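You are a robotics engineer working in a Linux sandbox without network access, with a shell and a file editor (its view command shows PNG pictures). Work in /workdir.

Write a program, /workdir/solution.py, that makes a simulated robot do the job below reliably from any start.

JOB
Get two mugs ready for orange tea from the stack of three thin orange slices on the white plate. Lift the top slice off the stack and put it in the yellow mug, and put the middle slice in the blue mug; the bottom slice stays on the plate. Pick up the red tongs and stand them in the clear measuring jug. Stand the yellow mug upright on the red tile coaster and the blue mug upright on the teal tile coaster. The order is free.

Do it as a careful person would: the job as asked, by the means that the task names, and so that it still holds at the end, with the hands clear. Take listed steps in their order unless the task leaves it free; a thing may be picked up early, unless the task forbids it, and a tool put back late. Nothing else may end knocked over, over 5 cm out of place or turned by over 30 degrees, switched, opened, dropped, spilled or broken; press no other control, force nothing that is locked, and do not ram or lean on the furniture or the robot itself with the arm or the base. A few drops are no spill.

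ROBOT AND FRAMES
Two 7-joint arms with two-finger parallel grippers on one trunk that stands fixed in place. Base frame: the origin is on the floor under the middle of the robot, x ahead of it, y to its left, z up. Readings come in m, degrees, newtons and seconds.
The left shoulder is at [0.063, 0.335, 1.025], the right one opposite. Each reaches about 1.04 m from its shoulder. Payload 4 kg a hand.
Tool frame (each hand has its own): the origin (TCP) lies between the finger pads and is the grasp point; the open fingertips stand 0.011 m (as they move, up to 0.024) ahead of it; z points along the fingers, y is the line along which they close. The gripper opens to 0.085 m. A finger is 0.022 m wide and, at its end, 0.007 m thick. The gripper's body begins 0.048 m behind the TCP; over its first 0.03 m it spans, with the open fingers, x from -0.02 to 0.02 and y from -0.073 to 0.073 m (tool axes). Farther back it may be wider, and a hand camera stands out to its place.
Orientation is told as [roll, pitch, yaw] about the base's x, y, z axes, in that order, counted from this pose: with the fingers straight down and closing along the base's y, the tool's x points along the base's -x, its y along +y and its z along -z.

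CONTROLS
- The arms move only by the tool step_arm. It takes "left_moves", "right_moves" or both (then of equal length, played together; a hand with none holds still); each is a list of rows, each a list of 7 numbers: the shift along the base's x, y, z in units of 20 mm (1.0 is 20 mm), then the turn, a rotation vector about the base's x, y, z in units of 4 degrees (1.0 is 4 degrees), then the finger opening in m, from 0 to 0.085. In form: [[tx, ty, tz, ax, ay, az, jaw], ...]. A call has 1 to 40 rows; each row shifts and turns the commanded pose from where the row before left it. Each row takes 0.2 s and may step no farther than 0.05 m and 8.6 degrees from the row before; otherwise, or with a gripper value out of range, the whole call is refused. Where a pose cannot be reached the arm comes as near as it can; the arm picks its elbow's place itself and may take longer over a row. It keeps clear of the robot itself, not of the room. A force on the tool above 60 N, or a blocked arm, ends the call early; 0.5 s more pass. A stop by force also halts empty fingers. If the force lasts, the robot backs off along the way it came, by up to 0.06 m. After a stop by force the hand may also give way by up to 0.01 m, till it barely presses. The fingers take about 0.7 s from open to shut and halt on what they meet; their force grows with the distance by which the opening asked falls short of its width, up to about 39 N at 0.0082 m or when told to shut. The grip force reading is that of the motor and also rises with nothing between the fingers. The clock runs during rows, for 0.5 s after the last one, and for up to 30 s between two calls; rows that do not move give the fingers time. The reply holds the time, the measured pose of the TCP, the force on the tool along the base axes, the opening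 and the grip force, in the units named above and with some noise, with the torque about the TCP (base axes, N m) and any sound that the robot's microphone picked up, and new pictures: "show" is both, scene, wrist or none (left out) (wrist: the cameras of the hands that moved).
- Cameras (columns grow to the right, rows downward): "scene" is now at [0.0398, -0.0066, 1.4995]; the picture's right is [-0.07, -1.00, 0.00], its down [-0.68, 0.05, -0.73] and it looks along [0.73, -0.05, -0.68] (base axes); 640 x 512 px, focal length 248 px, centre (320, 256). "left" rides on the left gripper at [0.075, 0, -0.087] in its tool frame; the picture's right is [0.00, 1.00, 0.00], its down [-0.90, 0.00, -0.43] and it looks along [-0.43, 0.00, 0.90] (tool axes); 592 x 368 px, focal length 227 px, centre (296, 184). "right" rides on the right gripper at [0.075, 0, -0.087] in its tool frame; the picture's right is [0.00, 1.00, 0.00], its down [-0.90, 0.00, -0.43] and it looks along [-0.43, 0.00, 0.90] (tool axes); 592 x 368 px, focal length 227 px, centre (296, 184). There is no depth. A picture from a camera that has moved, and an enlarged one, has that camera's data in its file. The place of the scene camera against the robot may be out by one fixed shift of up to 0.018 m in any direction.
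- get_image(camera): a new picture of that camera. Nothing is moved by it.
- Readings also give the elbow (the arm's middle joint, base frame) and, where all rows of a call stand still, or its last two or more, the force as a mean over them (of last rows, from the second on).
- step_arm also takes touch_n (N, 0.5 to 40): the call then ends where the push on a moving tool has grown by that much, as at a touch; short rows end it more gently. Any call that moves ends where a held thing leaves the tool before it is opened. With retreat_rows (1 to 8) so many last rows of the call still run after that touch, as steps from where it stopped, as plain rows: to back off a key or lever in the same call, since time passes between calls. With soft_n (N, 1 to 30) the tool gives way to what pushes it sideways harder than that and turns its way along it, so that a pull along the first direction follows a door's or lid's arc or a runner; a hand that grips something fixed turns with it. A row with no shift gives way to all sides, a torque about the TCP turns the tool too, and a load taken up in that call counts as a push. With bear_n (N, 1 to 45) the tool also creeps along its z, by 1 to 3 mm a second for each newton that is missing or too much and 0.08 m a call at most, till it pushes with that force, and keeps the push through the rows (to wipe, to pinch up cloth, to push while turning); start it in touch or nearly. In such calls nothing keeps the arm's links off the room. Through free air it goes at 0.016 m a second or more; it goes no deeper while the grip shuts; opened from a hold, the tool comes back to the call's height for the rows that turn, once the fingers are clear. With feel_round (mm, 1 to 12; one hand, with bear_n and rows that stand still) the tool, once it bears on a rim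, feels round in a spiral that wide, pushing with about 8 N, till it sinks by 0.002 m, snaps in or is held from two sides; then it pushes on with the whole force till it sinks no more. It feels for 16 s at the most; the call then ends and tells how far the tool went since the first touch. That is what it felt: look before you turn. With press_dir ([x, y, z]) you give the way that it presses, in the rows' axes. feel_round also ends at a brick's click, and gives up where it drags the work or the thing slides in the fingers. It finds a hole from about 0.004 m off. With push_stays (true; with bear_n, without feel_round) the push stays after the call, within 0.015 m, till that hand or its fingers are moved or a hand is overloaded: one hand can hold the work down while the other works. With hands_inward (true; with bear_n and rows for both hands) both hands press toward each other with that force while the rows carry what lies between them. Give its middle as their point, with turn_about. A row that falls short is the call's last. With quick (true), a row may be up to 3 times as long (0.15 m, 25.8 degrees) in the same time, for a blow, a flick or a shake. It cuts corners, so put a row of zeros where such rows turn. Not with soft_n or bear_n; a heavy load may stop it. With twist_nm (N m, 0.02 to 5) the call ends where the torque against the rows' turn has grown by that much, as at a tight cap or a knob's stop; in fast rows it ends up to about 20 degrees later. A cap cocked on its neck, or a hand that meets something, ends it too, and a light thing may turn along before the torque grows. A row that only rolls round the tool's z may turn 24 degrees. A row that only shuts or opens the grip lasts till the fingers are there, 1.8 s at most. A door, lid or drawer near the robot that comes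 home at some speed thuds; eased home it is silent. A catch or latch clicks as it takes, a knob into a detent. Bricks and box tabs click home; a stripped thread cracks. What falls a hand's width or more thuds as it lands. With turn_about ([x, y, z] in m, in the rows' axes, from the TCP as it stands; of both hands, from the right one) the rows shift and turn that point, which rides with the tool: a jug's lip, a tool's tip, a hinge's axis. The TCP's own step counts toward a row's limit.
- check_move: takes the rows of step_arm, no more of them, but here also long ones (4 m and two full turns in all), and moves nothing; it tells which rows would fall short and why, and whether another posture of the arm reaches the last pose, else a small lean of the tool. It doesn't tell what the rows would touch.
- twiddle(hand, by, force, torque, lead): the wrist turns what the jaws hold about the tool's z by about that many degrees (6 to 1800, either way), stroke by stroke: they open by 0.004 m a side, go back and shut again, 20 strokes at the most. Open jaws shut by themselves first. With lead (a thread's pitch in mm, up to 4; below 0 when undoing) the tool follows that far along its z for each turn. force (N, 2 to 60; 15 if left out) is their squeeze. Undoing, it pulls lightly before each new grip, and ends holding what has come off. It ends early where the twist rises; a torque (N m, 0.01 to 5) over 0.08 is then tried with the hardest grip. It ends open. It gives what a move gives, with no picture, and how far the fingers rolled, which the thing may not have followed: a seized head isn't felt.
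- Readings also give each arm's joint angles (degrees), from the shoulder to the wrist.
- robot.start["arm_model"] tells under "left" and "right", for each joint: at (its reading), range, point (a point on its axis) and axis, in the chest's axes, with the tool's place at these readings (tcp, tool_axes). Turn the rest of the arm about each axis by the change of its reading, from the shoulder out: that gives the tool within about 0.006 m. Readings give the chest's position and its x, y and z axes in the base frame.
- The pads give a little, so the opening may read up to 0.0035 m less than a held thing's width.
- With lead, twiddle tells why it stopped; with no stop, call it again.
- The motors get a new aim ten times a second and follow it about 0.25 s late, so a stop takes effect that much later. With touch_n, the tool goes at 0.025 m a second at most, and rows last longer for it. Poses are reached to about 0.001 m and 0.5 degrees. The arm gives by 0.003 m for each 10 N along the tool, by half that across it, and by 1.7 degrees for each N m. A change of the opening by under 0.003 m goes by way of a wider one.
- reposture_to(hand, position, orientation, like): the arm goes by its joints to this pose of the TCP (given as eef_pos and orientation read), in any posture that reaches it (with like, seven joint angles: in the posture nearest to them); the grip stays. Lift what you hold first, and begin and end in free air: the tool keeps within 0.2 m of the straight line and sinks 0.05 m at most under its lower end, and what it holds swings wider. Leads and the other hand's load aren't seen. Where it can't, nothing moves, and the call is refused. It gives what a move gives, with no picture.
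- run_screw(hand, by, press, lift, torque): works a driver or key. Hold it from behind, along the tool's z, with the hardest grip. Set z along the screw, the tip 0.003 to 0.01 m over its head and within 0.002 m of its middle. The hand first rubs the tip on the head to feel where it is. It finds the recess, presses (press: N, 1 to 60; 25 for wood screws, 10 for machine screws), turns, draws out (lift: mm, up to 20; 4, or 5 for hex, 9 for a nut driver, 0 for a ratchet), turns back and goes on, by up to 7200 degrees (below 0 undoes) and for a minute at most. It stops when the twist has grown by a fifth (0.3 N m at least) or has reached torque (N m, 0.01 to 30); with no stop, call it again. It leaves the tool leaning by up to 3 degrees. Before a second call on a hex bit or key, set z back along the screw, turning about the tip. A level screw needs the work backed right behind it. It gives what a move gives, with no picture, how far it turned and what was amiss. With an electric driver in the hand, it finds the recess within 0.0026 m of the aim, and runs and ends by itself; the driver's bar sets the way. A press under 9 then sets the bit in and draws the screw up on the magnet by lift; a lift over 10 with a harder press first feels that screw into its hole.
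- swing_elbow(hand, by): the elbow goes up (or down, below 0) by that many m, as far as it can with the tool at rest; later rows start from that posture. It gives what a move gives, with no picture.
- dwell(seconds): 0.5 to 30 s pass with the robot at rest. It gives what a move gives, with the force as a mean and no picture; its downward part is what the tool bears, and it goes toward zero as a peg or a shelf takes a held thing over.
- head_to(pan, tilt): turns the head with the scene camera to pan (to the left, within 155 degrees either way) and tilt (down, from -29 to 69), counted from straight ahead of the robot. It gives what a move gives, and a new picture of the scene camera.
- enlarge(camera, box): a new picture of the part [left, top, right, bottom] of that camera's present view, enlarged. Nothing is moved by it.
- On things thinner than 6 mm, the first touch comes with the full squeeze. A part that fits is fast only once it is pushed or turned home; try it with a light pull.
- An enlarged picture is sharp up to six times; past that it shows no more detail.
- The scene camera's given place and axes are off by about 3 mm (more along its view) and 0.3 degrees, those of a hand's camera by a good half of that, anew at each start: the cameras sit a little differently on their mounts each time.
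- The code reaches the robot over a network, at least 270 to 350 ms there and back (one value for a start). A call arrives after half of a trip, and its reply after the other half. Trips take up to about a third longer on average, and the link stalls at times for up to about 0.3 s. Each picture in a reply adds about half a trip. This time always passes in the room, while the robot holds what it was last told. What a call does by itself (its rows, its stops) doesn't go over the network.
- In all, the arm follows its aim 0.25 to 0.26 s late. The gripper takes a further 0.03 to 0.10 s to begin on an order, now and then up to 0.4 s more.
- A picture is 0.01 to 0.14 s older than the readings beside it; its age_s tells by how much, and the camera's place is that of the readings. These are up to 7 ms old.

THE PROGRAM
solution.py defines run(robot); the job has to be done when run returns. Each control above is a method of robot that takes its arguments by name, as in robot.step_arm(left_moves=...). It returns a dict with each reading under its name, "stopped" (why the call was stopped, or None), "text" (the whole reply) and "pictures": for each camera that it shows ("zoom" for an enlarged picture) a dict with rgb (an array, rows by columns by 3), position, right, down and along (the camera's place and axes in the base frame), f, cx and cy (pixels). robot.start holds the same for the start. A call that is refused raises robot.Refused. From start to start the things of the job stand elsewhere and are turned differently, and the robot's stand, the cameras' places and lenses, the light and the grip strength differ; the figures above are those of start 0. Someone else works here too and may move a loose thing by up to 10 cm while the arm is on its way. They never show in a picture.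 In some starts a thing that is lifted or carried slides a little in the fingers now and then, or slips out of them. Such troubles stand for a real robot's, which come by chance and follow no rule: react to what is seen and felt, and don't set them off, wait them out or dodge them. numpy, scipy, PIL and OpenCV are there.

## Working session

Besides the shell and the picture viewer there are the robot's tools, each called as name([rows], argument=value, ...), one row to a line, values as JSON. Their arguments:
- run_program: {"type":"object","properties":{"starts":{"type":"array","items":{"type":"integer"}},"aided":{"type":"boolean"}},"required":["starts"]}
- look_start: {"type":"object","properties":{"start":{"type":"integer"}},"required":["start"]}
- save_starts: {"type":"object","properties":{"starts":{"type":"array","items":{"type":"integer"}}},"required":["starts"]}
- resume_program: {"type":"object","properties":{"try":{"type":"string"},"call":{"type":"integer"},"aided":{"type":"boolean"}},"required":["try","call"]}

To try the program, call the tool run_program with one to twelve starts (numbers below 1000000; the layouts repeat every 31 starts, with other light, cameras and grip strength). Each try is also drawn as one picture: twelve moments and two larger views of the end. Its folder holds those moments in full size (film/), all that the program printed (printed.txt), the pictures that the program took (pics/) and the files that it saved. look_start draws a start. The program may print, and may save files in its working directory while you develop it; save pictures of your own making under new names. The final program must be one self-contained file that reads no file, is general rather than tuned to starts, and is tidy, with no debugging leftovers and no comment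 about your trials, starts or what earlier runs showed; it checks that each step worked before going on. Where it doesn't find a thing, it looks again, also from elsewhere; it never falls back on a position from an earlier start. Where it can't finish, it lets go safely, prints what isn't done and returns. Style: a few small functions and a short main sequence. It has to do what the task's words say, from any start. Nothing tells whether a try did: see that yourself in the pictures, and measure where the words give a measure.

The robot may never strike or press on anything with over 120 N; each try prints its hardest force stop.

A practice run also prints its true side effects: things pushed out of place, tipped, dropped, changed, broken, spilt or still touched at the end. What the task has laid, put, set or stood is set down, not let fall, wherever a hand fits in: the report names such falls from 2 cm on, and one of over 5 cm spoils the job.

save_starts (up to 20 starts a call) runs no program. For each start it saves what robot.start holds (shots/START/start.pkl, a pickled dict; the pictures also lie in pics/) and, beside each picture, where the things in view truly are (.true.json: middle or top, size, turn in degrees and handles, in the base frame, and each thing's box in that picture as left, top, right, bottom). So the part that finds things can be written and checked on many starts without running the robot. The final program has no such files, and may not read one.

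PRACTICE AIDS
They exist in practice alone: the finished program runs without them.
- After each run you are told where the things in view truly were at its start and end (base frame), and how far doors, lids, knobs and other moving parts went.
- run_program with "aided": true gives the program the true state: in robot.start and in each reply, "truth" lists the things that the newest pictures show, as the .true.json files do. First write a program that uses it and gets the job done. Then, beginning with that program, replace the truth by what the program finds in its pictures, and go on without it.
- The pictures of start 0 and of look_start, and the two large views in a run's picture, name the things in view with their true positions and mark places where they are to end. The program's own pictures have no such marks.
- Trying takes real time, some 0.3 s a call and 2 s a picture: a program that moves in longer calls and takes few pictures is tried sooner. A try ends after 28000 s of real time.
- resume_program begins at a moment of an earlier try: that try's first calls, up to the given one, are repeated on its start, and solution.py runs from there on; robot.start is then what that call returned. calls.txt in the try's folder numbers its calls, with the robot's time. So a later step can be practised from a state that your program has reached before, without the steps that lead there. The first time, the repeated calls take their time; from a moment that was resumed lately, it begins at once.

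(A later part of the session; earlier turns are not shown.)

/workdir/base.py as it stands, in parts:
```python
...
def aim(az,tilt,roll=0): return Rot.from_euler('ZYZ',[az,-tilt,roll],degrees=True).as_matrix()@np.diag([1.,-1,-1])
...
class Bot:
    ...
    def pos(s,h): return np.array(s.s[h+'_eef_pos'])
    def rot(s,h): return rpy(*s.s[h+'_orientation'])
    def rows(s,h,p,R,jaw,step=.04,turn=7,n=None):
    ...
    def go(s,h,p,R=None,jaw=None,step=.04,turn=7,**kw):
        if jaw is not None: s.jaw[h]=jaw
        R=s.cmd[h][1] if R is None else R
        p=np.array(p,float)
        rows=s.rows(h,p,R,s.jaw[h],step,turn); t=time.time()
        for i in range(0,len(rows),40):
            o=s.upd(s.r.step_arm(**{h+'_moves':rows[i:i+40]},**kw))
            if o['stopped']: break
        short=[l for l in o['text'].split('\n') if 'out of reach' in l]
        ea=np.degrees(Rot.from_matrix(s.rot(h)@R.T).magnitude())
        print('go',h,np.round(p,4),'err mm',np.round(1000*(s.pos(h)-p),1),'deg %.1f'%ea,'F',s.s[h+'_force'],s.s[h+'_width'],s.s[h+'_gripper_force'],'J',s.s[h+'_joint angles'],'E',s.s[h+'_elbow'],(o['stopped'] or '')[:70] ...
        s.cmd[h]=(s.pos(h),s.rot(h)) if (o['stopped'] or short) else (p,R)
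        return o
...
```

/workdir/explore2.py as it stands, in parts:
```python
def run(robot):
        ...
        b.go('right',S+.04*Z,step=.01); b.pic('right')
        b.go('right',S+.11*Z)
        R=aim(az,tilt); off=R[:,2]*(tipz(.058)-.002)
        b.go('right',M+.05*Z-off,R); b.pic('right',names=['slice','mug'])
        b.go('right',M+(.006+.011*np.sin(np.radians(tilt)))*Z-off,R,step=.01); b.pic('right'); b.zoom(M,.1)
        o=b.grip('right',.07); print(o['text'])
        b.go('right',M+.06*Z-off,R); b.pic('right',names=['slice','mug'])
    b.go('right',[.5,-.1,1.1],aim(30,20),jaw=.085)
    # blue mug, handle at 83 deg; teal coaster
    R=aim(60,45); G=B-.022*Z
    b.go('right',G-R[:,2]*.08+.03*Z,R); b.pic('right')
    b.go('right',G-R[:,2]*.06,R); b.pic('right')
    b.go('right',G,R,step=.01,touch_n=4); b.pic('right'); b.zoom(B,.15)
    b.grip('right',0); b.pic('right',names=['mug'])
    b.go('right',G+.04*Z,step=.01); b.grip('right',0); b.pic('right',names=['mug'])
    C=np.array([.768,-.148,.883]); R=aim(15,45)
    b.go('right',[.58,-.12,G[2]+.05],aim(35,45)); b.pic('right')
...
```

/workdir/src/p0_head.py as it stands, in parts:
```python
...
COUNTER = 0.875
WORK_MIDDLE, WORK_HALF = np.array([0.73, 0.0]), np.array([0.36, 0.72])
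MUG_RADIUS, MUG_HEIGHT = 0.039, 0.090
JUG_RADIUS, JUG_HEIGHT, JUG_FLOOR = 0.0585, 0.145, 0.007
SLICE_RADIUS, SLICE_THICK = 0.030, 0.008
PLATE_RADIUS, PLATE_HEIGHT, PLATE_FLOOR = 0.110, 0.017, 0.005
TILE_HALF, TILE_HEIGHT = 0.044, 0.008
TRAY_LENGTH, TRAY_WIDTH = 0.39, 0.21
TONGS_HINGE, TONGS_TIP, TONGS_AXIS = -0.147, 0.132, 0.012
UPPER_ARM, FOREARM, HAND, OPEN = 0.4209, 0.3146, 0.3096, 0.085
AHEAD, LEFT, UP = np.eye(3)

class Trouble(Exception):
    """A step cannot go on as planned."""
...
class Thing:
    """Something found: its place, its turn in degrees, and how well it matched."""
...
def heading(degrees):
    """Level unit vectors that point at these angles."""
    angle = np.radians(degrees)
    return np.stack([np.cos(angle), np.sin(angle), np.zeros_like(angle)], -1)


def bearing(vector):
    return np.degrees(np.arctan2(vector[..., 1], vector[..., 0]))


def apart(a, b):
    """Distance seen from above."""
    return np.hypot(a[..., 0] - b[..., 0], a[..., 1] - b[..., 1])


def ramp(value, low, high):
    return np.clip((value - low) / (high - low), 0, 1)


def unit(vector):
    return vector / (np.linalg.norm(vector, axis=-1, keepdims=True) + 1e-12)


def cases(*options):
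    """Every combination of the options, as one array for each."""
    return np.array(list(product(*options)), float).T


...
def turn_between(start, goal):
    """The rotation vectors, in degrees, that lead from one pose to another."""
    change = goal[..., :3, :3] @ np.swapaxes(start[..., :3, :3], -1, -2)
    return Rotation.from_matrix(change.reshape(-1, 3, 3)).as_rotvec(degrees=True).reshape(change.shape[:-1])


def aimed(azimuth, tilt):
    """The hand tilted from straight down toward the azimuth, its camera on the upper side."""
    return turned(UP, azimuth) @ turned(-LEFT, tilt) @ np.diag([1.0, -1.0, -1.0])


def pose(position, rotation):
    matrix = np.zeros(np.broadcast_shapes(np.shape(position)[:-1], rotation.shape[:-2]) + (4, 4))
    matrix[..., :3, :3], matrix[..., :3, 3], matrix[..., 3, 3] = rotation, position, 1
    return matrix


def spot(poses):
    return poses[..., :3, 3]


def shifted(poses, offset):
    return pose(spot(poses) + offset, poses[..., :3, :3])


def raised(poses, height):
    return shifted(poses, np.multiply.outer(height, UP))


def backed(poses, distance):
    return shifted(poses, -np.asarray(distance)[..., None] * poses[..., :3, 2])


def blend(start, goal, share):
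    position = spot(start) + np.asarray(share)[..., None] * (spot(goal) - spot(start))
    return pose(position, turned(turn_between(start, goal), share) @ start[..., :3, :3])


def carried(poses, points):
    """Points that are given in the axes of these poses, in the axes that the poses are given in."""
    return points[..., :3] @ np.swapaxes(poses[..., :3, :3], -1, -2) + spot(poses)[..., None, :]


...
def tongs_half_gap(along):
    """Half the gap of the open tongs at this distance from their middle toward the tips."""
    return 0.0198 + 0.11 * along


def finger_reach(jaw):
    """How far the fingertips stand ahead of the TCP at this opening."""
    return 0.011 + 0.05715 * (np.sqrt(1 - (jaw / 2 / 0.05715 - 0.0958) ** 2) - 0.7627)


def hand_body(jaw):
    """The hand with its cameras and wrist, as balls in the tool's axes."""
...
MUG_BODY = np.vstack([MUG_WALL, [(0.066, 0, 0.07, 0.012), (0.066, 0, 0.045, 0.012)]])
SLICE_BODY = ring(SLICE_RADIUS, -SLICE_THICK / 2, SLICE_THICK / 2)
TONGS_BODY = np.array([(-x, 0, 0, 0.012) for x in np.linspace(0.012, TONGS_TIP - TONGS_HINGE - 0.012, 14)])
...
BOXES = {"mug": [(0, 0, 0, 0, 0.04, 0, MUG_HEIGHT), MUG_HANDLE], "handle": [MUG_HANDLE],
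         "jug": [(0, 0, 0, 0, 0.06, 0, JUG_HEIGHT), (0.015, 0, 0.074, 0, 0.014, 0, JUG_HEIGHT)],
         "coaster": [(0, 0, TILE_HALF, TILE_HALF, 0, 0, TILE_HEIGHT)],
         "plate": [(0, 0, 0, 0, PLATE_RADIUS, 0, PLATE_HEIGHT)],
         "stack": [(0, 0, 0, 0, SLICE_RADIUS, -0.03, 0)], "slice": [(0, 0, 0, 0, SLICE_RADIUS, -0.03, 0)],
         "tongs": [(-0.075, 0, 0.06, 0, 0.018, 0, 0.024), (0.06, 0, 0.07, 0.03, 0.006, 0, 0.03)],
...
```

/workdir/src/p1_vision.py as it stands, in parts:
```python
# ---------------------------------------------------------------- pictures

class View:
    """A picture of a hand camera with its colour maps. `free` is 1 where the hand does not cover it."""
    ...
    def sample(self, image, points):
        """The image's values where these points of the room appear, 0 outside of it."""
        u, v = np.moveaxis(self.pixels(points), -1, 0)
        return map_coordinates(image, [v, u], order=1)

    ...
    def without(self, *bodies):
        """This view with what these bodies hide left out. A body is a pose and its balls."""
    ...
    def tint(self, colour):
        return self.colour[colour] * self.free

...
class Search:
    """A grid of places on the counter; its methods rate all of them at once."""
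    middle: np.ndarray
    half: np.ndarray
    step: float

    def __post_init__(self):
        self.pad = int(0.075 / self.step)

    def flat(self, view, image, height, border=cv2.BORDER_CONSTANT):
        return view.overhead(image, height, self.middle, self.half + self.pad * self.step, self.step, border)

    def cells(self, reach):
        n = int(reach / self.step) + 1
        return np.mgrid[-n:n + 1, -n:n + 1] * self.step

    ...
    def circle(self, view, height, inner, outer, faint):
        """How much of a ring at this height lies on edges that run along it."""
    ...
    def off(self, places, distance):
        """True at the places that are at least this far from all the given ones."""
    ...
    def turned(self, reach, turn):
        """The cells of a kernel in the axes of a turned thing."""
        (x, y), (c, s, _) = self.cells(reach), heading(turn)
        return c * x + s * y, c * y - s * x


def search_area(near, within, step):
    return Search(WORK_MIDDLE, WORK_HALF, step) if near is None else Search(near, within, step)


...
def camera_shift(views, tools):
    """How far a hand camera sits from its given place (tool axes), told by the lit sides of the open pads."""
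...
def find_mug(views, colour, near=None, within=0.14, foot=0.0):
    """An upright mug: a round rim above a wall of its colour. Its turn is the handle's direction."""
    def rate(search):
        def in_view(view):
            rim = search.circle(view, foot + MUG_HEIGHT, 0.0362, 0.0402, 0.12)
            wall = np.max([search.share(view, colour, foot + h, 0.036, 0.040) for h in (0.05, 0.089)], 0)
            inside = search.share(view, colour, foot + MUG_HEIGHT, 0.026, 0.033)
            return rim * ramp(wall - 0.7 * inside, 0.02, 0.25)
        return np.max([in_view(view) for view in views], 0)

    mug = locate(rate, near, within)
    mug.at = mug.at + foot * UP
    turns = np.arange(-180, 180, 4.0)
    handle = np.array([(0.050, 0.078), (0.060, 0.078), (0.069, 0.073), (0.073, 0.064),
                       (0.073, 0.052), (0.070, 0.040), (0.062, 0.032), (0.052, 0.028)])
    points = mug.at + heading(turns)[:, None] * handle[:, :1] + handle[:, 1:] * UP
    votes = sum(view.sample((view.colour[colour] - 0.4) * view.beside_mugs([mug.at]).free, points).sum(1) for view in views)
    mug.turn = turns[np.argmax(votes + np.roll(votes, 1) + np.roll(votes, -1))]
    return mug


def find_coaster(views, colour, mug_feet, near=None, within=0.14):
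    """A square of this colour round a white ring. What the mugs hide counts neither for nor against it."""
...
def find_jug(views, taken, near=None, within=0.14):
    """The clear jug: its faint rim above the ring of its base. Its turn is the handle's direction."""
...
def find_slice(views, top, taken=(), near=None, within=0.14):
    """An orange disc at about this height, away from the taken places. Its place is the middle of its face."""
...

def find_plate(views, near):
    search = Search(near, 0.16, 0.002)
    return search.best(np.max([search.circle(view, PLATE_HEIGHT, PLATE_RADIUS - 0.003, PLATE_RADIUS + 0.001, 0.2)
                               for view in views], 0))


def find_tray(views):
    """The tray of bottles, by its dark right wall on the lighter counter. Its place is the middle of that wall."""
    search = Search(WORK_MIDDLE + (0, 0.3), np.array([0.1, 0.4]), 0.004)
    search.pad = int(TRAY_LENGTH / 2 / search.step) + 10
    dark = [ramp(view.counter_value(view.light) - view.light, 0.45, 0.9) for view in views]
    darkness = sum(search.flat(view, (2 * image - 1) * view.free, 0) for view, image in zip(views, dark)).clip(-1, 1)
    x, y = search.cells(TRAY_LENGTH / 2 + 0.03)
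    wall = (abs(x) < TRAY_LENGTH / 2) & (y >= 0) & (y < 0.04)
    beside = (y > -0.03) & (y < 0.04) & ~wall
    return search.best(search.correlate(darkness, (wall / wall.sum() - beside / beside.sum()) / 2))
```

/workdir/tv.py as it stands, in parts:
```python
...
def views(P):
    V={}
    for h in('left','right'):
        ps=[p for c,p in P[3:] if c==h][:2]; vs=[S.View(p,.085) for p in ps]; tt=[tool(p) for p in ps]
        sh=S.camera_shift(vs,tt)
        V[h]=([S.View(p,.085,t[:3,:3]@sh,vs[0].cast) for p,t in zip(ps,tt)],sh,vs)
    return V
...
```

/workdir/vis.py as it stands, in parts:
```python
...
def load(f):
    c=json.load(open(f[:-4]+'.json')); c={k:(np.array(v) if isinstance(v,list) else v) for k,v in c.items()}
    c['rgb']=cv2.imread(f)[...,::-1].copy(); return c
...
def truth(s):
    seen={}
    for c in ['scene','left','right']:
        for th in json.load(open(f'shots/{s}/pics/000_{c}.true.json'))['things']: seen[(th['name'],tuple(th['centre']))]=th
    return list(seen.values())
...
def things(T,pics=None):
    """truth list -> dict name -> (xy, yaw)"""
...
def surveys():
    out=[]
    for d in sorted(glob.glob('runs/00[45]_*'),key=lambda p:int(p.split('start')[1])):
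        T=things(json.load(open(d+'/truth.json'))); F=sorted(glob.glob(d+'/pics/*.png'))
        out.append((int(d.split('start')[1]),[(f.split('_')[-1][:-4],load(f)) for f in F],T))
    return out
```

View /workdir/v/a.png

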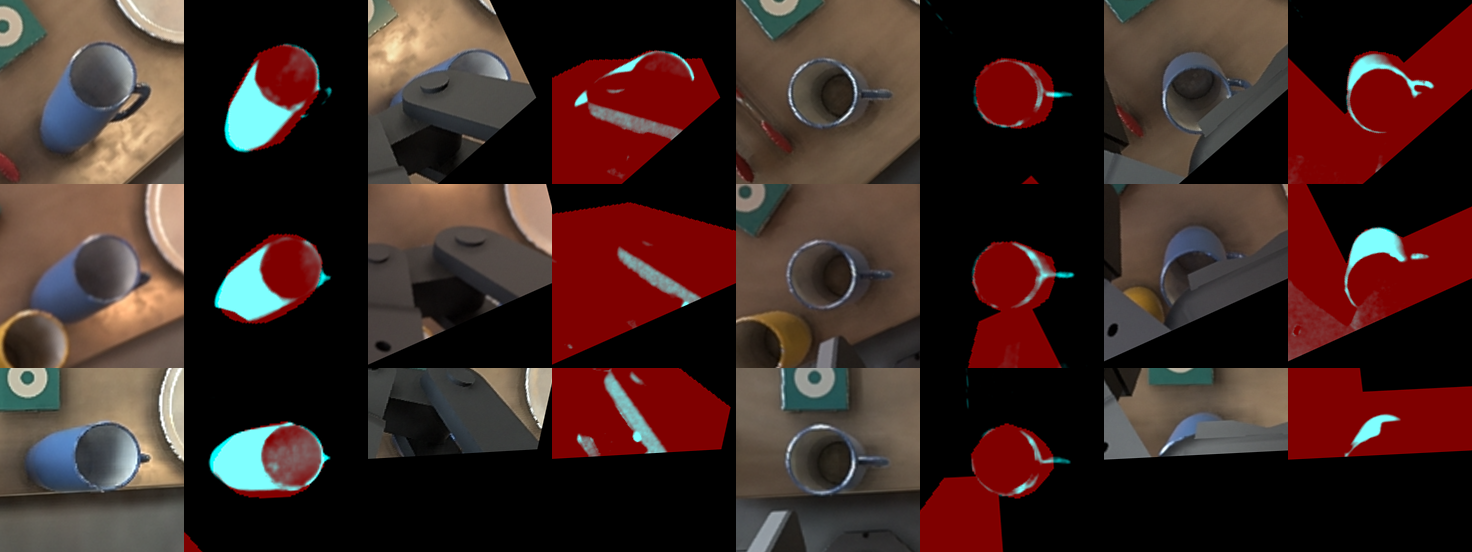

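```bash
cd /workdir && sed -i 's/(view.colour\[colour\] - 0.4) \* view.beside_mugs/(view.colour[colour] - 0.12) * view.beside_mugs/' src/p1_vision.py && cat > t2.py <<'E'
from tv import *
o=[]
for s,P,T in surveys():
    V=views(P); vs=V['left'][0]+V['right'][0]
    for c,m in zip(('yellow','blue'),T['mugs']):
        f=S.find_mug(vs,c,np.append(m[0],.875),.03); o.append(round((f.turn-m[1]+180)%360-180))
print(o)
E
python3 t2.py
cat >> src/p1_vision.py <<'E'


def find_stood_tongs(views, jug):
    """The tongs standing in the jug on either end: two red arms that rise from its floor and lean on its rim."""
    along = np.r_[np.arange(-0.13, 0.033, 0.008), np.arange(0.085, 0.13, 0.008)]
    arms = np.array([(s, side * tongs_half_gap(s), 0) for s in along for side in (1, -1)])
    soft = [cv2.GaussianBlur(view.tint("red"), (0, 0), 1.5) for view in views]

    def redness(end, x, y, toward, lean, spin):
        frames = pose(jug.at + np.stack([x, y, JUG_FLOOR + 0 * x], -1),
                      turned(heading(toward + 90), lean) @ turned(UP, spin) @ turned(LEFT, 90 * end))
        points = carried(frames, arms - (TONGS_TIP if end > 0 else TONGS_HINGE) * AHEAD)
        seen = sum(view.sample(view.free, points) for view in views)
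        return (sum(view.sample(image, points) for view, image in zip(views, soft)) / np.maximum(seen, 1)).mean(-1)

    feet = np.arange(-0.036, 0.04, 0.012)
    ways = cases(feet, feet, range(0, 360, 10), range(12, 36, 4), range(0, 180, 30))
    ways = ways[:, apart(ways[:2].T + np.tan(np.radians(ways[3, :, None])) * 0.138 * heading(ways[2])[:, :2], 0 * UP) < 0.06]
    return replace(jug, match=max(redness(end, *ways).max() for end in (1, -1)))


def slice_in_mug(view, mug):
    """How orange the mug's bottom looks through its mouth, from 0 to 1; None where the view does not reach it."""
    x, y = cases(np.arange(-0.02, 0.021, 0.004), np.arange(-0.02, 0.021, 0.004))
    points = (mug.at + np.c_[x, y, np.full_like(x, 0.018)])[np.hypot(x, y) < 0.022]
    mouth = points + (view.eye - points) * (MUG_HEIGHT - 0.018) / (view.eye - points)[:, 2:]
    seen = (apart(mouth, mug.at) < 0.033) & (view.sample(view.free, points) > 0.9)
    return view.sample(view.colour["warm"], points[seen]).mean() if seen.sum() >= 15 else None


E
cat > src/p2_arm.py <<'E'
# ---------------------------------------------------------------- the arms

def boxes_of(things):
    """All that is in the way, as rows of x, y, cosine, sine, half x, half y, rounding, bottom, top."""
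    rows = []
    for name, thing in {**things, "counter": Thing(np.append(WORK_MIDDLE, COUNTER))}.items():
        ahead, left = heading(thing.turn), heading(thing.turn + 90)
        for x, y, *sides, bottom, top in BOXES[name.split()[-1]]:
            middle = thing.at + x * ahead + y * left
            rows.append((*middle[:2], *ahead[:2], *sides, middle[2] + bottom, middle[2] + top))
    return np.array(rows, np.float32)


def margins(centres, radii, boxes):
    """The room between some balls and each box: below 0 they touch, from 1 on there is plenty."""
    x, y, cosine, sine, half_x, half_y, rounding, bottom, top = boxes.T
    centres = centres.astype(np.float32)
    dx, dy, z = centres[..., :1] - x, centres[..., 1:2] - y, centres[..., 2:]
    beside = np.hypot((abs(cosine * dx + sine * dy) - half_x).clip(0), (abs(cosine * dy - sine * dx) - half_y).clip(0))
    gap = np.hypot((beside - rounding).clip(0), np.maximum(z - top, bottom - z).clip(0)) - radii[..., None]
    return (gap.min(-2) - 0.001) / 0.03


def cost_of(margin):
    """Grows as margins get small, and passes BARRED where one of them is used up."""
    return ((1 - margin.clip(max=1)) ** 2).sum(-1) + BARRED * (margin < 0).any(-1)


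class Arm:
    """One arm with its hand camera. `aim` is the commanded pose, `load` what the hand holds (balls, tool axes)."""

    def __init__(self, robot, side):
        self.robot, self.side, self.reading = robot, side, robot.start
        self.sign = 1 if side == "left" else -1
        self.shoulder = np.array([0.063, 0.335 * self.sign, 1.025])
        self.rest = pose((0.35, 0.6 * self.sign, 1.25), aimed(40 * self.sign, 20))
        self.aim, self.jaw, self.load = self.measured(), OPEN, np.zeros((0, 4))
        self.cast = self.camera = None

    def read(self, name):
        return self.reading[f"{self.side}_{name}"]

    def measured(self):
        turn = Rotation.from_euler("xyz", self.read("orientation"), degrees=True).as_matrix()
        return pose(self.read("eef_pos"), turn @ np.diag([-1.0, 1.0, -1.0]))

    def limits(self, poses):
        """Margins to the limits of reach and wrist, and balls along the arm with its elbow up."""
        fingers = poses[..., :3, 2]
        wrist = spot(poses) - HAND * fingers
        reach = np.linalg.norm(wrist - self.shoulder, axis=-1, keepdims=True)
        outward = unit(wrist - self.shoulder)
        hinge = unit(np.cross(UP, outward))
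        along = ((UPPER_ARM ** 2 - FOREARM ** 2 + reach ** 2) / (2 * reach)).clip(max=UPPER_ARM)
        elbow = self.shoulder + along * outward + np.sqrt(UPPER_ARM ** 2 - along ** 2) * np.cross(outward, hinge)
        forearm = unit(wrist - elbow)
        bend_axis = unit(np.cross(forearm, fingers))

        def angle(start, end, axis):
            return np.degrees(np.arctan2((np.cross(start, end) * axis).sum(-1), (start * end).sum(-1)))
        bend, roll = angle(forearm, fingers, bend_axis), angle(bend_axis, -poses[..., :3, 1], fingers)
        twist = (angle(hinge, bend_axis, forearm) + roll + 180) % 360 - 180
        twist = np.maximum(abs(twist), abs(roll) * (bend > 35))
        room = [(0.718 - reach[..., 0]) / 0.04, (apart(wrist, self.shoulder) - 0.1) / 0.08,
                (reach[..., 0] - 0.3) / 0.05, (113 - bend) / 15, (150 - twist) / 70]
        links = [wrist, (2 * wrist + elbow) / 3, (wrist + 2 * elbow) / 3, elbow, (2 * elbow + self.shoulder) / 3]
        return np.stack(room, -1), np.stack(links, -2)

    def cost(self, poses, balls, boxes):
        """How awkward each pose is for the arm and for these balls, which ride with the tool."""
        room, links = self.limits(poses)
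        clear = np.minimum(margins(carried(poses, balls), balls[..., 3], boxes), margins(links, np.full(5, 0.06), boxes))
        return cost_of(np.concatenate([room, clear], -1))

    def send(self, poses, jaws, **options):
        """Steps through the poses, one a row. Tells whether the arm was stopped."""
        for first in range(0, len(poses), 40):
            track = np.concatenate([self.aim[None], poses[first:first + 40]])
            rows = np.c_[np.diff(spot(track), axis=0) / 0.02, turn_between(track[:-1], track[1:]) / 4, jaws[first:first + 40]]
            self.reading = self.robot.step_arm(**{f"{self.side}_moves": rows.tolist()}, **options)
            self.aim, self.jaw = track[-1], rows[-1, -1]
            if self.reading["stopped"] or "out of reach" in self.reading["text"]:
                self.aim = self.measured()
                return True
        return False

    def track(self, goals, step):
        """Poses from the aim through the goals, at most this far and 7 degrees apart."""
        parts = []
        for start, goal in zip([self.aim, *goals], goals):
            length = max(np.linalg.norm(spot(goal) - spot(start)) / step, np.linalg.norm(turn_between(start, goal)) / 7)
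            parts.append(blend(start, goal, np.linspace(0, 1, int(np.ceil(length - 0.01)) + 1)[1:]))
        return np.concatenate(parts + [goals[-1][None]])

    def move(self, *goals, step=0.015):
        poses = self.track(goals, step)
        if self.send(poses, np.full(len(poses), self.jaw)):
            raise Trouble(f"the {self.side} arm was stopped or fell short")

    def feel(self, goal, force, step=0.003):
        """Goes slowly toward the goal, allowing for how far the arm stands off its aim. Tells whether it touched."""
        poses = self.track([shifted(goal, spot(self.aim) - spot(self.measured()))], step)
        return self.send(poses, np.full(len(poses), self.jaw), touch_n=force)

    def grip(self, jaw):
        """Sets the opening and tells the width reached."""
        self.send(np.stack([self.aim] * 2), np.full(2, jaw))
        return self.read("width")

    def holds(self):
        return len(self.load) > 0 and self.read("width") > self.jaw + 0.001

    def route(self, goal, boxes):
        """The cheapest way to the goal, round or over things. A load is kept low, and over the counter."""
        start, laden = self.aim, len(self.load) > 0
        level, pull = cases(np.arange(0.95, 1.36, 0.05), (0.0, 0.06, 0.14))
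        over = [raised(pulled, (level - spot(pulled)[:, 2]).clip(0))
                for pulled in (backed(end, pull * (spot(end)[2] < level)) for end in (start, goal))]
        share, *aside = cases((0.0, 0.3), *[(-0.18, -0.11, -0.05, 0, 0.05, 0.11, 0.18)] * 2)
        across = heading(bearing(spot(goal) - spot(start)) + 90)
        round_ = [shifted(blend(start, goal, s), a[:, None] * across) for s, a in zip((share, 1 - share), aside)]
        ways = np.stack(np.broadcast_arrays(start, *map(np.concatenate, zip(over, round_)), goal), 1)
        poses = blend(ways[:, :-1, None], ways[:, 1:, None], np.linspace(0, 1, 11)[1:]).reshape(len(ways), -1, 4, 4)
        lengths = np.linalg.norm(np.diff(spot(ways), axis=1), axis=-1)
        strain = self.cost(poses, np.vstack([hand_body(self.jaw), self.load]), boxes)
        cost = (strain * np.repeat(lengths + 0.02, 10, 1)).sum(1) + lengths.sum(1)
        if laden:
            cost += 5 * spot(poses)[..., 2].max(1) + 30 * (abs(spot(poses)[..., 0] - WORK_MIDDLE[0]).max(1) - 0.28).clip(0)
        best = np.argmin(cost)
        if goal is not self.rest and (strain[best, 5:] >= BARRED).any():
            raise Trouble(f"the {self.side} arm finds no free way")
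        return ways[best, 1:]

    def travel(self, goal, boxes):
        self.move(*self.route(goal, boxes), step=0.022 if len(self.load) else 0.04)

    def look(self):
        """A view of the hand camera. The first one also measures the camera's place and colour cast."""
        self.reading = self.robot.get_image(camera=self.side)
        picture, tool = self.reading["pictures"][self.side], self.measured()
        if self.camera is None:
            first = View(picture, self.jaw)
            self.cast, self.camera = first.cast, camera_shift([first], [tool])
        return View(picture, self.jaw, tool[:3, :3] @ self.camera, self.cast)


E
sed -i 's/^AHEAD, LEFT, UP = np.eye(3)/AHEAD, LEFT, UP = np.eye(3)\nBARRED = 100.0  # the cost of a pose that touches something or is out of reach/' src/p0_head.py
python3 - <<'E'
import json
c=json.load(open('/workdir/runs/004_start2/pics/004_left.json')); print(c)
print(open('/workdir/runs/004_start2/calls.txt').read()[:1500])
print(open('/workdir/runs/004_start2/truth.json').read()[:1500])
E
grep -n "keys\|'text'" runs/002_start1/printed.txt | head
```

```text
[-1, 3, -4, 4, 0, -4, 1, -6, 5, 1, 2, 4, -2, -125, 6, 2, 0, 1, 3, -2, -1, 0, 5, -6, 7, 1, 0, -1, -1, -1, -3, 4]
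{'position': [0.4347, 0.2598, 1.3624], 'right': [-0.0028, -1.0, 0.0007], 'down': [-0.9917, 0.0027, -0.1291], 'along': [0.1291, -0.001, -0.9917], 'f': 226.9, 'cx': 296.0, 'cy': 184.0, 'age_s': 0.046}
1 4.8 s step_arm
2 7.0 s step_arm
3 7.4 s get_image
4 7.9 s get_image
5 10.7 s step_arm
6 11.1 s get_image
7 11.6 s get_image
8 15.5 s step_arm
9 17.0 s head_to

[{"name": "orange slice", "centre": [0.497, -0.31, 0.9], "size": [0.06, 0.06, 0.008], "yaw": 90.0, "tilt": 0, "foot_top_z": [0.896, 0.904]}, {"name": "mug", "centre": [0.435, 0.081, 0.92], "size": [0.117, 0.078, 0.09], "yaw": 92.0, "tilt": 0, "foot_top_z": [0.875, 0.965]}, {"name": "orange slice", "centre": [0.497, -0.31, 0.892], "size": [0.06, 0.06, 0.008], "yaw": 90.0, "tilt": 0, "foot_top_z": [0.888, 0.896]}, {"name": "mug", "centre": [0.571, 0.007, 0.92], "size": [0.117, 0.078, 0.09], "yaw": 52.0, "tilt": 0, "foot_top_z": [0.875, 0.965]}, {"name": "tongs", "centre": [0.701, 0.36, 0.89], "size": [0.269, 0.045, 0.03], "yaw": -151.0, "tilt": 0, "foot_top_z": [0.875, 0.905], "handles": [[0.722, 0.388, 0.89]]}, {"name": "measuring jug", "centre": [0.453, 0.368, 0.947], "size": [0.173, 0.12, 0.145], "yaw": -84.0, "tilt": 0, "foot_top_z": [0.875, 1.02], "handles": [[0.462, 0.288, 0.955]]}, {"name": "tile coaster", "centre": [0.721, 0.108, 0.879], "size": [0.09, 0.09, 0.008], "yaw": -26.0, "tilt": 0, "foot_top_z": [0.875, 0.883]}, {"name": "tile coaster", "centre": [0.708, -0.116, 0.879], "size": [0.09, 0.09, 0.008], "yaw": -19.0, "tilt": 0, "foot_top_z": [0.875, 0.883]}, {"name": "orange slice", "centre": [0.497, -0.31, 0.884], "size": [0.06, 0.06, 0.008], "yaw": 90.0, "tilt": 0, "foot_top_z": [0.88, 0.888]}, {"name": "fruit plate", "centre": [0.514, -0.28, 0.884], "size": [0.22, 0.22, 0.017], "yaw": 90.0, "tilt": 0, "foot_top_z":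 [0.875, 0.892]}]
46:dict_keys(['stopped', 'text', 'clock', 'left_eef_pos', 'left_orientation', 'left_force', 'left_wrist_torque', 'left_width', 'left_gripper_force', 'left_joint angles', 'left_elbow', 'right_eef_pos', 'right_orientation', 'right_force', 'right_wrist_torque', 'right_width', 'right_gripper_force', 'right_joint angles', 'right_elbow', 'chest position', 'chest axes', 'head pan, tilt', 'truth', 'pictures'])
```

```bash
cd /workdir && cat > src/p3_job.py <<'E'
# ---------------------------------------------------------------- what is known of the counter

MUGS, COASTERS = ("yellow mug", "blue mug"), ("red coaster", "teal coaster")
NAMES = (*MUGS, *COASTERS, "stack", "stray slice", "plate", "jug", "tongs", "tongs stood", "tray")
# The match that confirms a thing where it is expected, and the one that shows that it has been moved.
ENOUGH = {"mug": (0.35, 0.5), "coaster": (0.3, 0.5), "stack": (0.4, 0.5), "slice": (0.42, 0.5), "plate": (0.35, 0.5),
          "jug": (0.28, 0.5), "tongs": (0.65, 0.75), "stood": (0.45, 1), "tray": (0.3, 1)}
# Where each hand looks from (x, y to its own side, z, tilt); the later rounds are made when something is missing.
ROUNDS = (((0.35, 0.24, 1.25, 27), (0.64, 0.22, 1.22, 38)), ((0.42, 0.46, 1.25, 25), (0.46, 0.02, 1.25, 30)))


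class Cell:
    """The two arms and the things as they were last seen."""

    def __init__(self, robot):
        self.arms = [Arm(robot, side) for side in ("left", "right")]
        self.things, self.filled = {}, set()
        for arm in self.arms:
            arm.move(pose(spot(arm.aim), aimed(bearing(spot(arm.aim) - arm.shoulder), 0)), arm.rest, step=0.04)

    def places(self, *names):
        return [self.things[name].at for name in names if name in self.things]

    def boxes(self, *without, **added):
        return boxes_of({name: thing for name, thing in self.things.items() if name not in without} | added)

    def stack_top(self):
        return PLATE_FLOOR + SLICE_THICK * (3 - len(self.filled) - ("stray slice" in self.things))

    def find(self, name, views, near):
        """The best match for the thing of this name: near a place, or anywhere."""
        colour, _, kind = name.rpartition(" ")
        if kind == "mug":
            on_tile = near is not None and any(apart(near, tile) < 0.05 for tile in self.places(*COASTERS))
            return find_mug(views, colour, near, foot=TILE_HEIGHT * on_tile)
        if kind == "coaster":
            return find_coaster(views, colour, self.places(*MUGS), near)
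        if kind == "stack":
            unmoved = Thing(near) if near is None else find_slice(views, self.stack_top(), (), near, 0.012)
            elsewhere = find_slice(views, self.stack_top(), self.places(*MUGS, "stray slice"), near)
            return unmoved if unmoved.match > ENOUGH[kind][1] else elsewhere
        if kind == "slice":
            return find_slice(views, 0.011, self.places(*MUGS, "stack"), near)
        if kind == "jug":
            return find_jug(views, self.places(*MUGS, *COASTERS, "stack", "plate"), near)
        if kind == "stood":
            return find_stood_tongs(views, self.things["jug"]) if "jug" in self.things and "tongs" not in self.things else Thing(near)
        return {"plate": find_plate, "tongs": find_tongs, "tray": find_tray}[kind](views, near)

    def survey(self):
        """Finds all things afresh from above, and from further places if one is missing."""
        views = []
        for stations in ROUNDS:
            for arm in self.arms:
                for x, y, z, tilt in stations:
                    arm.travel(pose((x, y * arm.sign, z), aimed(0, tilt)), self.boxes())
                    views.append(arm.look())
                arm.travel(arm.rest, self.boxes())
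            for name in NAMES:
                confirming, sure = ENOUGH[name.split()[-1]]
                known = self.things.pop(name, None)
                found = self.find(name, views, known and known.at)
                if known and found.match < sure < 1:
                    found = max(found, self.find(name, views, None), key=lambda thing: thing.match)
                if found.match > confirming:
                    self.things[name] = found
            if len(self.things.keys() - {"stray slice"}) == len(NAMES) - 2:
                return

    def glance(self, views, skip=()):
        """Corrects what these views show of the things. Tells which were seen."""
        seen = set()
        for name in [name for name in NAMES[:-2] if name in self.things and name not in skip]:
            known = self.things[name]
            found = self.find(name, views, known.at)
            if found.match > ENOUGH[name.split()[-1]][bool(apart(found.at, known.at) > 0.02)]:
                self.things[name] = found
                seen.add(name)
        return seen


# ---------------------------------------------------------------- the errands

@dataclass
class Grasps:
    """Ways to take a thing: the hand's pose, the thing's frame, the opening beforehand and a cost, for each."""
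    poses: np.ndarray
    frames: np.ndarray
    jaws: np.ndarray
    costs: np.ndarray


def fingertip_depth(rotation, jaw):
    """How far the lowest corner of the fingers lies under the TCP."""
    return abs(rotation[..., 2, 0]) * 0.011 + abs(rotation[..., 2, 1]) * (jaw / 2 + 0.007) - rotation[..., 2, 2] * finger_reach(jaw)


class Errand:
    """Bringing one thing, the load, to another, the goal. A subclass tells how it is taken and how it is put."""
    lift, entry = 0.03, 0.022  # how high the load is lifted at first, and from how high it is lowered at last

    def __init__(self, cell, load, goal, words):
        self.cell, self.load, self.goal, self.words = cell, load, goal, words
        self.tries, self.chance = 0, np.random.default_rng(0)

    def ready(self):
        return self.load in self.cell.things and self.goal in self.cell.things

    def standoff(self, poses):
        return backed(poses, 0.075)

    def put_costs(self, arm, held):
        """The hand's poses at the goal for each way of holding the load, and their costs."""
        targets, costs = self.targets()
        boxes = self.cell.boxes(*self.ignored_at_goal())
        places = targets @ np.linalg.inv(held)[..., None, :, :]
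        costs = costs + cost_of(margins(carried(raised(targets, self.entry), self.body), self.body[:, 3], boxes))
        for poses, share in ((places, 1), (raised(places, self.entry), 0.5), (self.standoff(places), 0.5)):
            costs = costs + share * arm.cost(poses, hand_body(self.parting), boxes).clip(max=2 * BARRED) ** (1 if share == 1 else 1)
        return places, costs

    def plan(self, arm, keep=None):
        """The cost, pose, opening and hold of this arm's best grasp. It keeps to the turn of a given pose if it can."""
        grasps, boxes = self.grasps(), self.boxes_at_load()
        hands = np.array([hand_body(jaw) for jaw in grasps.jaws])[:, None]
        poses = np.stack([grasps.poses, raised(grasps.poses, self.lift), self.standoff(grasps.poses)], 1)
        poses[:, 0] = self.opened(grasps.poses, grasps.jaws)
        costs = grasps.costs + arm.cost(poses, hands, boxes) @ (1, 0.5, 0.5)
        if keep is None:
            costs += 0.3 * (self.tries - 1) * self.chance.random(len(costs))
        else:
            costs += np.linalg.norm(turn_between(keep, grasps.poses), axis=-1).clip(max=10) / 10
        few = np.argsort(costs)[:50]
        held = np.linalg.inv(grasps.poses[few]) @ grasps.frames[few]
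        costs = costs[few] + self.put_costs(arm, held)[1].min(1)
        best = np.argmin(costs)
        return costs[best], grasps.poses[few[best]], grasps.jaws[few[best]], held[best]

    def opened(self, poses, jaw):
        return poses

    def approach(self):
        """Brings the better arm before the load, till a look from there confirms the grasp."""
        arm, plan = min(((arm, self.plan(arm)) for arm in self.cell.arms), key=lambda choice: choice[1][0])
        self.arm = arm
        for _ in range(4):
            cost, grasp, arm.jaw, self.held = plan
            if cost >= BARRED / 2:
                raise Trouble(f"there is no way to take the {self.load} to the {self.goal}")
            arm.travel(self.standoff(grasp), self.cell.boxes())
            if self.load not in self.cell.glance([arm.look()]):
                raise Trouble(f"the {self.load} is not where it was")
            plan = self.plan(arm, keep=grasp)
            if plan[0] < BARRED / 2 and apart(spot(plan[1]), spot(grasp)) < 0.01 and np.linalg.norm(turn_between(grasp, plan[1])) < 5:
                _, grasp, _, self.held = plan
                return grasp
        raise Trouble(f"the {self.load} does not stay in one place")

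    def best_place(self, keep=None):
        places, costs = self.put_costs(self.arm, self.held)
        costs += np.linalg.norm(turn_between(self.arm.aim if keep is None else keep, places), axis=-1) / 200
        if costs.min() >= BARRED / 2:
            raise Trouble(f"there is no way to the {self.goal}")
        return places[np.argmin(costs)]

    def sights(self):
        """Views of the goal while the load is carried."""
        return [self.arm.look().without((self.arm.measured(), self.arm.load))]

    def deliver(self):
        """Carries the load over the goal, with a look at it on the way. Tells the hand's pose for putting it."""
        arm, place = self.arm, None
        for _ in range(4):
            place, before = self.best_place(place), self.cell.things[self.goal]
            way = arm.track(arm.route(raised(place, self.entry), self.cell.boxes(self.load)), 0.022)
            far = np.flatnonzero(apart(spot(way), spot(place)) > self.sight)
            if len(far):
                arm.move(*way[:far[-1] + 1], step=0.023)
            self.cell.glance(self.sights(), skip=[self.load])
            if apart(self.cell.things[self.goal].at, before.at) < 0.02:
                place = self.best_place(place)
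                arm.travel(raised(place, self.entry), self.cell.boxes(self.load))
                return place
        raise Trouble(f"the {self.goal} does not stay in one place")

    def carry_out(self):
        self.tries += 1
        self.arm = None
        try:
            self.grasp = self.approach()
            self.take(self.grasp)
            self.arm.load = np.c_[carried(self.held, self.body), self.body[:, 3]]
            self.arm.move(raised(self.arm.aim, self.lift), step=0.008)
            if not self.arm.holds():
                raise Trouble(f"the {self.load} is not in the hand")
            self.put(self.deliver())
        except Trouble as trouble:
            print(f"Trouble: {trouble}.")
            self.give_up()
        self.arm.travel(self.arm.rest, self.cell.boxes())

    def set_down(self, place):
        """Lowers the load till it rests, lets go and backs off."""
        if not self.arm.feel(raised(place, -0.015), 4):
            raise Trouble(f"the {self.load} finds nothing to rest on")
        self.let_go()

    def let_go(self):
        arm = self.arm
        arm.grip(self.parting)
        arm.load = arm.load[:0]
        arm.move(self.standoff(arm.aim), step=0.01)

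    def give_up(self):
        """Takes what is still in the hand back to where it came from, and frees the hand."""
        arm = self.arm
        if arm.holds():
            arm.travel(raised(self.grasp, self.lift), self.cell.boxes(self.load))
            arm.feel(raised(self.grasp, -0.01), 3)
        if spot(arm.aim)[2] < spot(arm.rest)[2] - 0.05:
            self.let_go()
        arm.jaw, arm.load = OPEN, arm.load[:0]


class SliceErrand(Errand):
    """The slice on top of the stack, or one that has strayed from it, into a mug."""
    body, parting, sight, lift, entry = SLICE_BODY, 0.072, 0.09, 0.025, 0.02

    def done(self):
        return self.goal in self.cell.filled

    def ready(self):
        self.load = "stray slice" if "stray slice" in self.cell.things else "stack"
        return super().ready() and self.cell.filled >= set(MUGS[:MUGS.index(self.goal)])

    def standoff(self, poses):
        return raised(poses, 0.07)

    def pinch(self, face, rotation, jaw=2 * SLICE_RADIUS, depth=0.0056):
        """The hand's pose with its fingertips this far under a slice's face."""
        corner = rotation[..., 2] * finger_reach(jaw) - rotation[..., 0] * 0.008 * (rotation[..., 2, 0, None] > 0.05)
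        return pose(face - corner * (1, 1, 0) + np.multiply.outer(fingertip_depth(rotation, jaw) - depth, UP), rotation)

    def grasps(self):
        azimuth, tilt = cases(range(-180, 180, 15), (0, 10, 20, 30))
        face = self.cell.things[self.load].at
        return Grasps(self.pinch(face, aimed(azimuth, tilt)), pose(face, turned(UP, azimuth)), np.full(len(tilt), self.parting), tilt / 40)

    def boxes_at_load(self):
        on_plate = any(apart(self.cell.things[self.load].at, plate) < PLATE_RADIUS + 0.02 for plate in self.cell.places("plate"))
        return self.cell.boxes(self.load, *["plate"] * on_plate)

    def ignored_at_goal(self):
        return [self.load]

    def targets(self):
        azimuth, lean = cases(range(-180, 180, 15), (0, 8, 16, 24))
        height = MUG_HEIGHT + SLICE_THICK + 0.005 + SLICE_RADIUS * np.sin(np.radians(lean))
        return pose(self.cell.things[self.goal].at + np.multiply.outer(height, UP), turned(UP, azimuth) @ turned(-LEFT, lean)), lean / 60

    def feel_top(self, rotation):
        """The height of the slice's face over the counter, felt with shut fingers."""
        arm, foot = self.arm, np.append(self.cell.things[self.load].at[:2], COUNTER)
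        arm.grip(0.0)
        arm.move(self.pinch(foot, rotation, 0.0, -self.cell.things[self.load].at[2] + COUNTER - 0.02))
        arm.feel(self.pinch(foot, rotation, 0.0, 0.002), 2.5, step=0.002)
        top = spot(arm.measured())[2] - fingertip_depth(rotation, 0.0) - COUNTER + 0.0005
        arm.move(raised(arm.aim, 0.04))
        return top

    def take(self, grasp):
        arm, rotation = self.arm, grasp[:3, :3]
        top = self.feel_top(rotation)
        if self.load == "stack" and abs(top - self.cell.stack_top()) > SLICE_THICK / 2:
            raise Trouble("the stack is not as high as it should be")
        arm.grip(self.parting)
        face = find_slice([arm.look()], top, (), self.cell.things[self.load].at, 0.015)
        if face.match < ENOUGH["slice"][0]:
            raise Trouble("the slice is not where it was")
        self.grasp = self.pinch(face.at, rotation)
        arm.move(raised(self.grasp, 0.012))
        if arm.feel(self.grasp, 3) and spot(arm.aim)[2] > spot(self.grasp)[2] + 0.003:
            raise Trouble("a finger came down on the slice")
        arm.feel(self.grasp, 3)
        arm.grip(0.052)

    def put(self, place):
        arm, mug = self.arm, self.cell.things[self.goal]
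        arm.move(place, step=0.008)
        rim = Search(mug.at, 0.008, 0.001).circle(self.sights()[0], mug.at[2] - COUNTER + MUG_HEIGHT, 0.0362, 0.0402, 0.12)
        self.rim = rim.max()
        if rim.max() < 0.12 or not arm.holds():
            arm.move(raised(place, self.entry))
            raise Trouble(f"the {self.goal} is not under the slice")
        self.let_go()
        self.inside = slice_in_mug(arm.look(), mug)
        if self.inside is not None and self.inside < 0.4:
            raise Trouble(f"the slice is not in the {self.goal}")
        self.cell.filled.add(self.goal)
        self.cell.things.pop("stray slice", None)


class MugErrand(Errand):
    """A mug, held by its wall, onto a coaster."""
    body, parting, sight = MUG_BODY, OPEN, 0.14

    def done(self):
        places = self.cell.places(self.load, self.goal)
        return len(places) == 2 and apart(*places) < 0.016

    def grasps(self):
        azimuth, tilt = cases(range(-180, 180, 12), (25, 35, 45, 54, 62))
        mug, lean = self.cell.things[self.load], np.radians(tilt)
        under_rim = (0.039 - MUG_RADIUS * np.sin(lean)) / np.cos(lean)
        poses = pose(mug.at + np.multiply.outer(MUG_HEIGHT - under_rim, UP), aimed(azimuth, tilt))
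        frames = np.broadcast_to(pose(mug.at, turned(UP, mug.turn)), poses.shape)
        return Grasps(poses, frames, np.full(len(tilt), OPEN), abs(tilt - 40) / 60)

    def boxes_at_load(self):
        return self.cell.boxes(self.load, handle=self.cell.things[self.load])

    def ignored_at_goal(self):
        return [self.load, self.goal]

    def targets(self):
        return pose(self.cell.things[self.goal].at + TILE_HEIGHT * UP, turned(UP, np.arange(0, 360, 12.0))), 0

    def take(self, grasp):
        arm = self.arm
        arm.move(self.standoff(grasp))
        touched = arm.feel(backed(grasp, 0.04), 4, 0.005) or arm.feel(grasp, 4, 0.005)
        if touched and np.linalg.norm(spot(arm.aim) - spot(grasp)) > 0.008:
            raise Trouble(f"a finger met the {self.load}")
        if abs(arm.grip(0.0) - 2 * MUG_RADIUS) > 0.005:
            raise Trouble(f"the {self.load} is not between the fingers")

    def put(self, place):
        self.set_down(place)
        self.cell.things[self.load].at = spot(self.arm.aim @ pose(0.075 * UP, np.eye(3)) @ self.held)


class TongsErrand(Errand):
    """The tongs, pinched shut near one end, on their other end into the jug."""
    body, parting, sight, lift, entry = TONGS_BODY, OPEN, 0.12, 0.04, 0.165

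    def done(self):
        return "tongs stood" in self.cell.things

    def standoff(self, poses):
        return raised(backed(poses, 0.07), 0.02)

    def opened(self, poses, jaw):
        """Grasp poses raised by as much as the open fingers reach lower than the shut ones."""
        return raised(poses, (fingertip_depth(poses[..., :3, :3], jaw) - fingertip_depth(poses[..., :3, :3], 0.014)).clip(0))

    def grasps(self):
        tongs = self.cell.things[self.load]
        along, pitch, roll, flip = cases((-0.09, -0.06, 0.025, 0.055), range(-5, 56, 10), (-24, -12, 0, 12, 24), (0, 180))
        tips_down = along < 0
        azimuth = tongs.turn + 180 * ~tips_down
        rotation = turned(heading(azimuth), roll) @ aimed(azimuth, pitch) @ turned(UP, flip)
        height = fingertip_depth(rotation, 0.014) + 0.004
        pinched, lower_end = (tongs.at + TONGS_AXIS * UP + s[:, None] * heading(tongs.turn)
                              for s in (along, np.where(tips_down, TONGS_TIP, TONGS_HINGE)))
        poses = pose(pinched + rotation[..., 2] * ((height - TONGS_AXIS) / rotation[..., 2, 2])[:, None], rotation)
        frames = pose(lower_end, turned(heading(azimuth), roll) @ turned(UP, azimuth))
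        costs = abs(roll) / 30 + abs(pitch - 25) / 60 + 1.0 * ~tips_down
        return Grasps(poses, frames, 2 * tongs_half_gap(along) + 0.033, costs)

    def boxes_at_load(self):
        return self.cell.boxes(self.load, spine=self.cell.things[self.load])

    def ignored_at_goal(self):
        return [self.load]

    def targets(self):
        azimuth, lean = cases(range(0, 360, 15), (-17, 17))
        jug = self.cell.things[self.goal]
        feet = jug.at + JUG_FLOOR * UP - 0.01 * np.sign(lean)[:, None] * heading(azimuth)
        toward_spout = ramp(-np.sign(lean) * (heading(azimuth) @ heading(jug.turn)), 0.6, 0.9)
        return pose(feet, turned(UP, azimuth) @ turned(LEFT, 90 + lean)), toward_spout

    def take(self, grasp):
        arm, start = self.arm, self.opened(grasp, self.arm.jaw)
        arm.move(raised(start, 0.035))
        if arm.feel(start, 4, 0.005) and spot(arm.aim)[2] > spot(start)[2] + 0.008:
            raise Trouble("a finger came down on the tongs")
        jaws = np.linspace(arm.jaw, 0.014, 6)[1:]
        arm.send(shifted(self.opened(np.stack([grasp] * 5), jaws), spot(arm.aim) - spot(start)), jaws)
        if not 0.005 < arm.grip(0.0) < 0.03:
            raise Trouble("the tongs are not between the fingers")

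    def put(self, place):
        arm = self.arm
        touched = arm.feel(raised(place, -0.02), 3, 0.005)
        if not touched or spot(arm.aim)[2] > spot(place)[2] + 0.035:
            arm.move(raised(place, self.entry))
            raise Trouble("the tongs do not come down on the jug's floor")
        arm.send(np.stack([arm.aim] * 8), np.linspace(0.018, 0.06, 8))
        self.cell.things["tongs stood"] = self.cell.things[self.goal]
        del self.cell.things[self.load]
        self.let_go()


def next_errand(errands):
    """The first errand that can be done; one that keeps failing is put off, and in the end left."""
    left = [errand for errand in errands if not errand.done() and errand.ready() and errand.tries < 6]
    return min(left, key=lambda errand: errand.tries // 3, default=None)


def run(robot):
    cell = Cell(robot)
    cell.survey()
    slices = [SliceErrand(cell, "stack", mug, f"a slice in the {mug}") for mug in MUGS]
    mugs = [MugErrand(cell, mug, coaster, f"the {mug} on the {coaster}") for mug, coaster in zip(MUGS, COASTERS)]
    mugs.sort(key=lambda errand: -sum(place[0] for place in cell.places(errand.goal)))
    errands = [*slices, *mugs, TongsErrand(cell, "tongs", "jug", "the tongs in the jug")]
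    while errand := next_errand(errands):
        errand.carry_out()
        cell.survey()
    print("Not done:", ", ".join(errand.words for errand in errands if not errand.done()) or "nothing")
E
python3 - <<'E'
s=open('/workdir/src/p1_vision.py').read()
s=s.replace('''def find_plate(views, near):
    search = Search(near, 0.16, 0.002)
''','''def find_plate(views, near=None, within=0.14):
    search = search_area(near, within, 0.003)
''').replace("def find_tray(views):","def find_tray(views, near=None):")
s=s.replace("self.pad = int(0.075 / self.step)","self.pad = int(self.reach / self.step)").replace('''    step: float

''','''    step: float
    reach: float = 0.075  # how far round a place its rating looks

''').replace('''np.array([0.1, 0.4]), 0.004)
    search.pad = int(TRAY_LENGTH / 2 / search.step) + 10
''','''np.array([0.1, 0.4]), 0.004, TRAY_LENGTH / 2 + 0.04)
''').replace("search = search_area(near, within, 0.003)\n    return search.best(np.max([search.circle(view, PLATE","search = replace(search_area(near, within, 0.003), reach=PLATE_RADIUS + 0.01)\n    return search.best(np.max([search.circle(view, PLATE")
open('/workdir/src/p1_vision.py','w').write(s)
E
cat > mk.sh <<'E'
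#!/bin/sh
cat src/p0_head.py src/p1_vision.py src/p2_arm.py src/p3_job.py > core.py
if [ "$1" = dev ]; then cat core.py src/dev.py > solution.py; elif [ "$1" = final ]; then cp core.py solution.py; fi
E
chmod +x mk.sh; ./mk.sh; python3 -c "import core"; wc -l core.py
```

```text
1059 core.py
```

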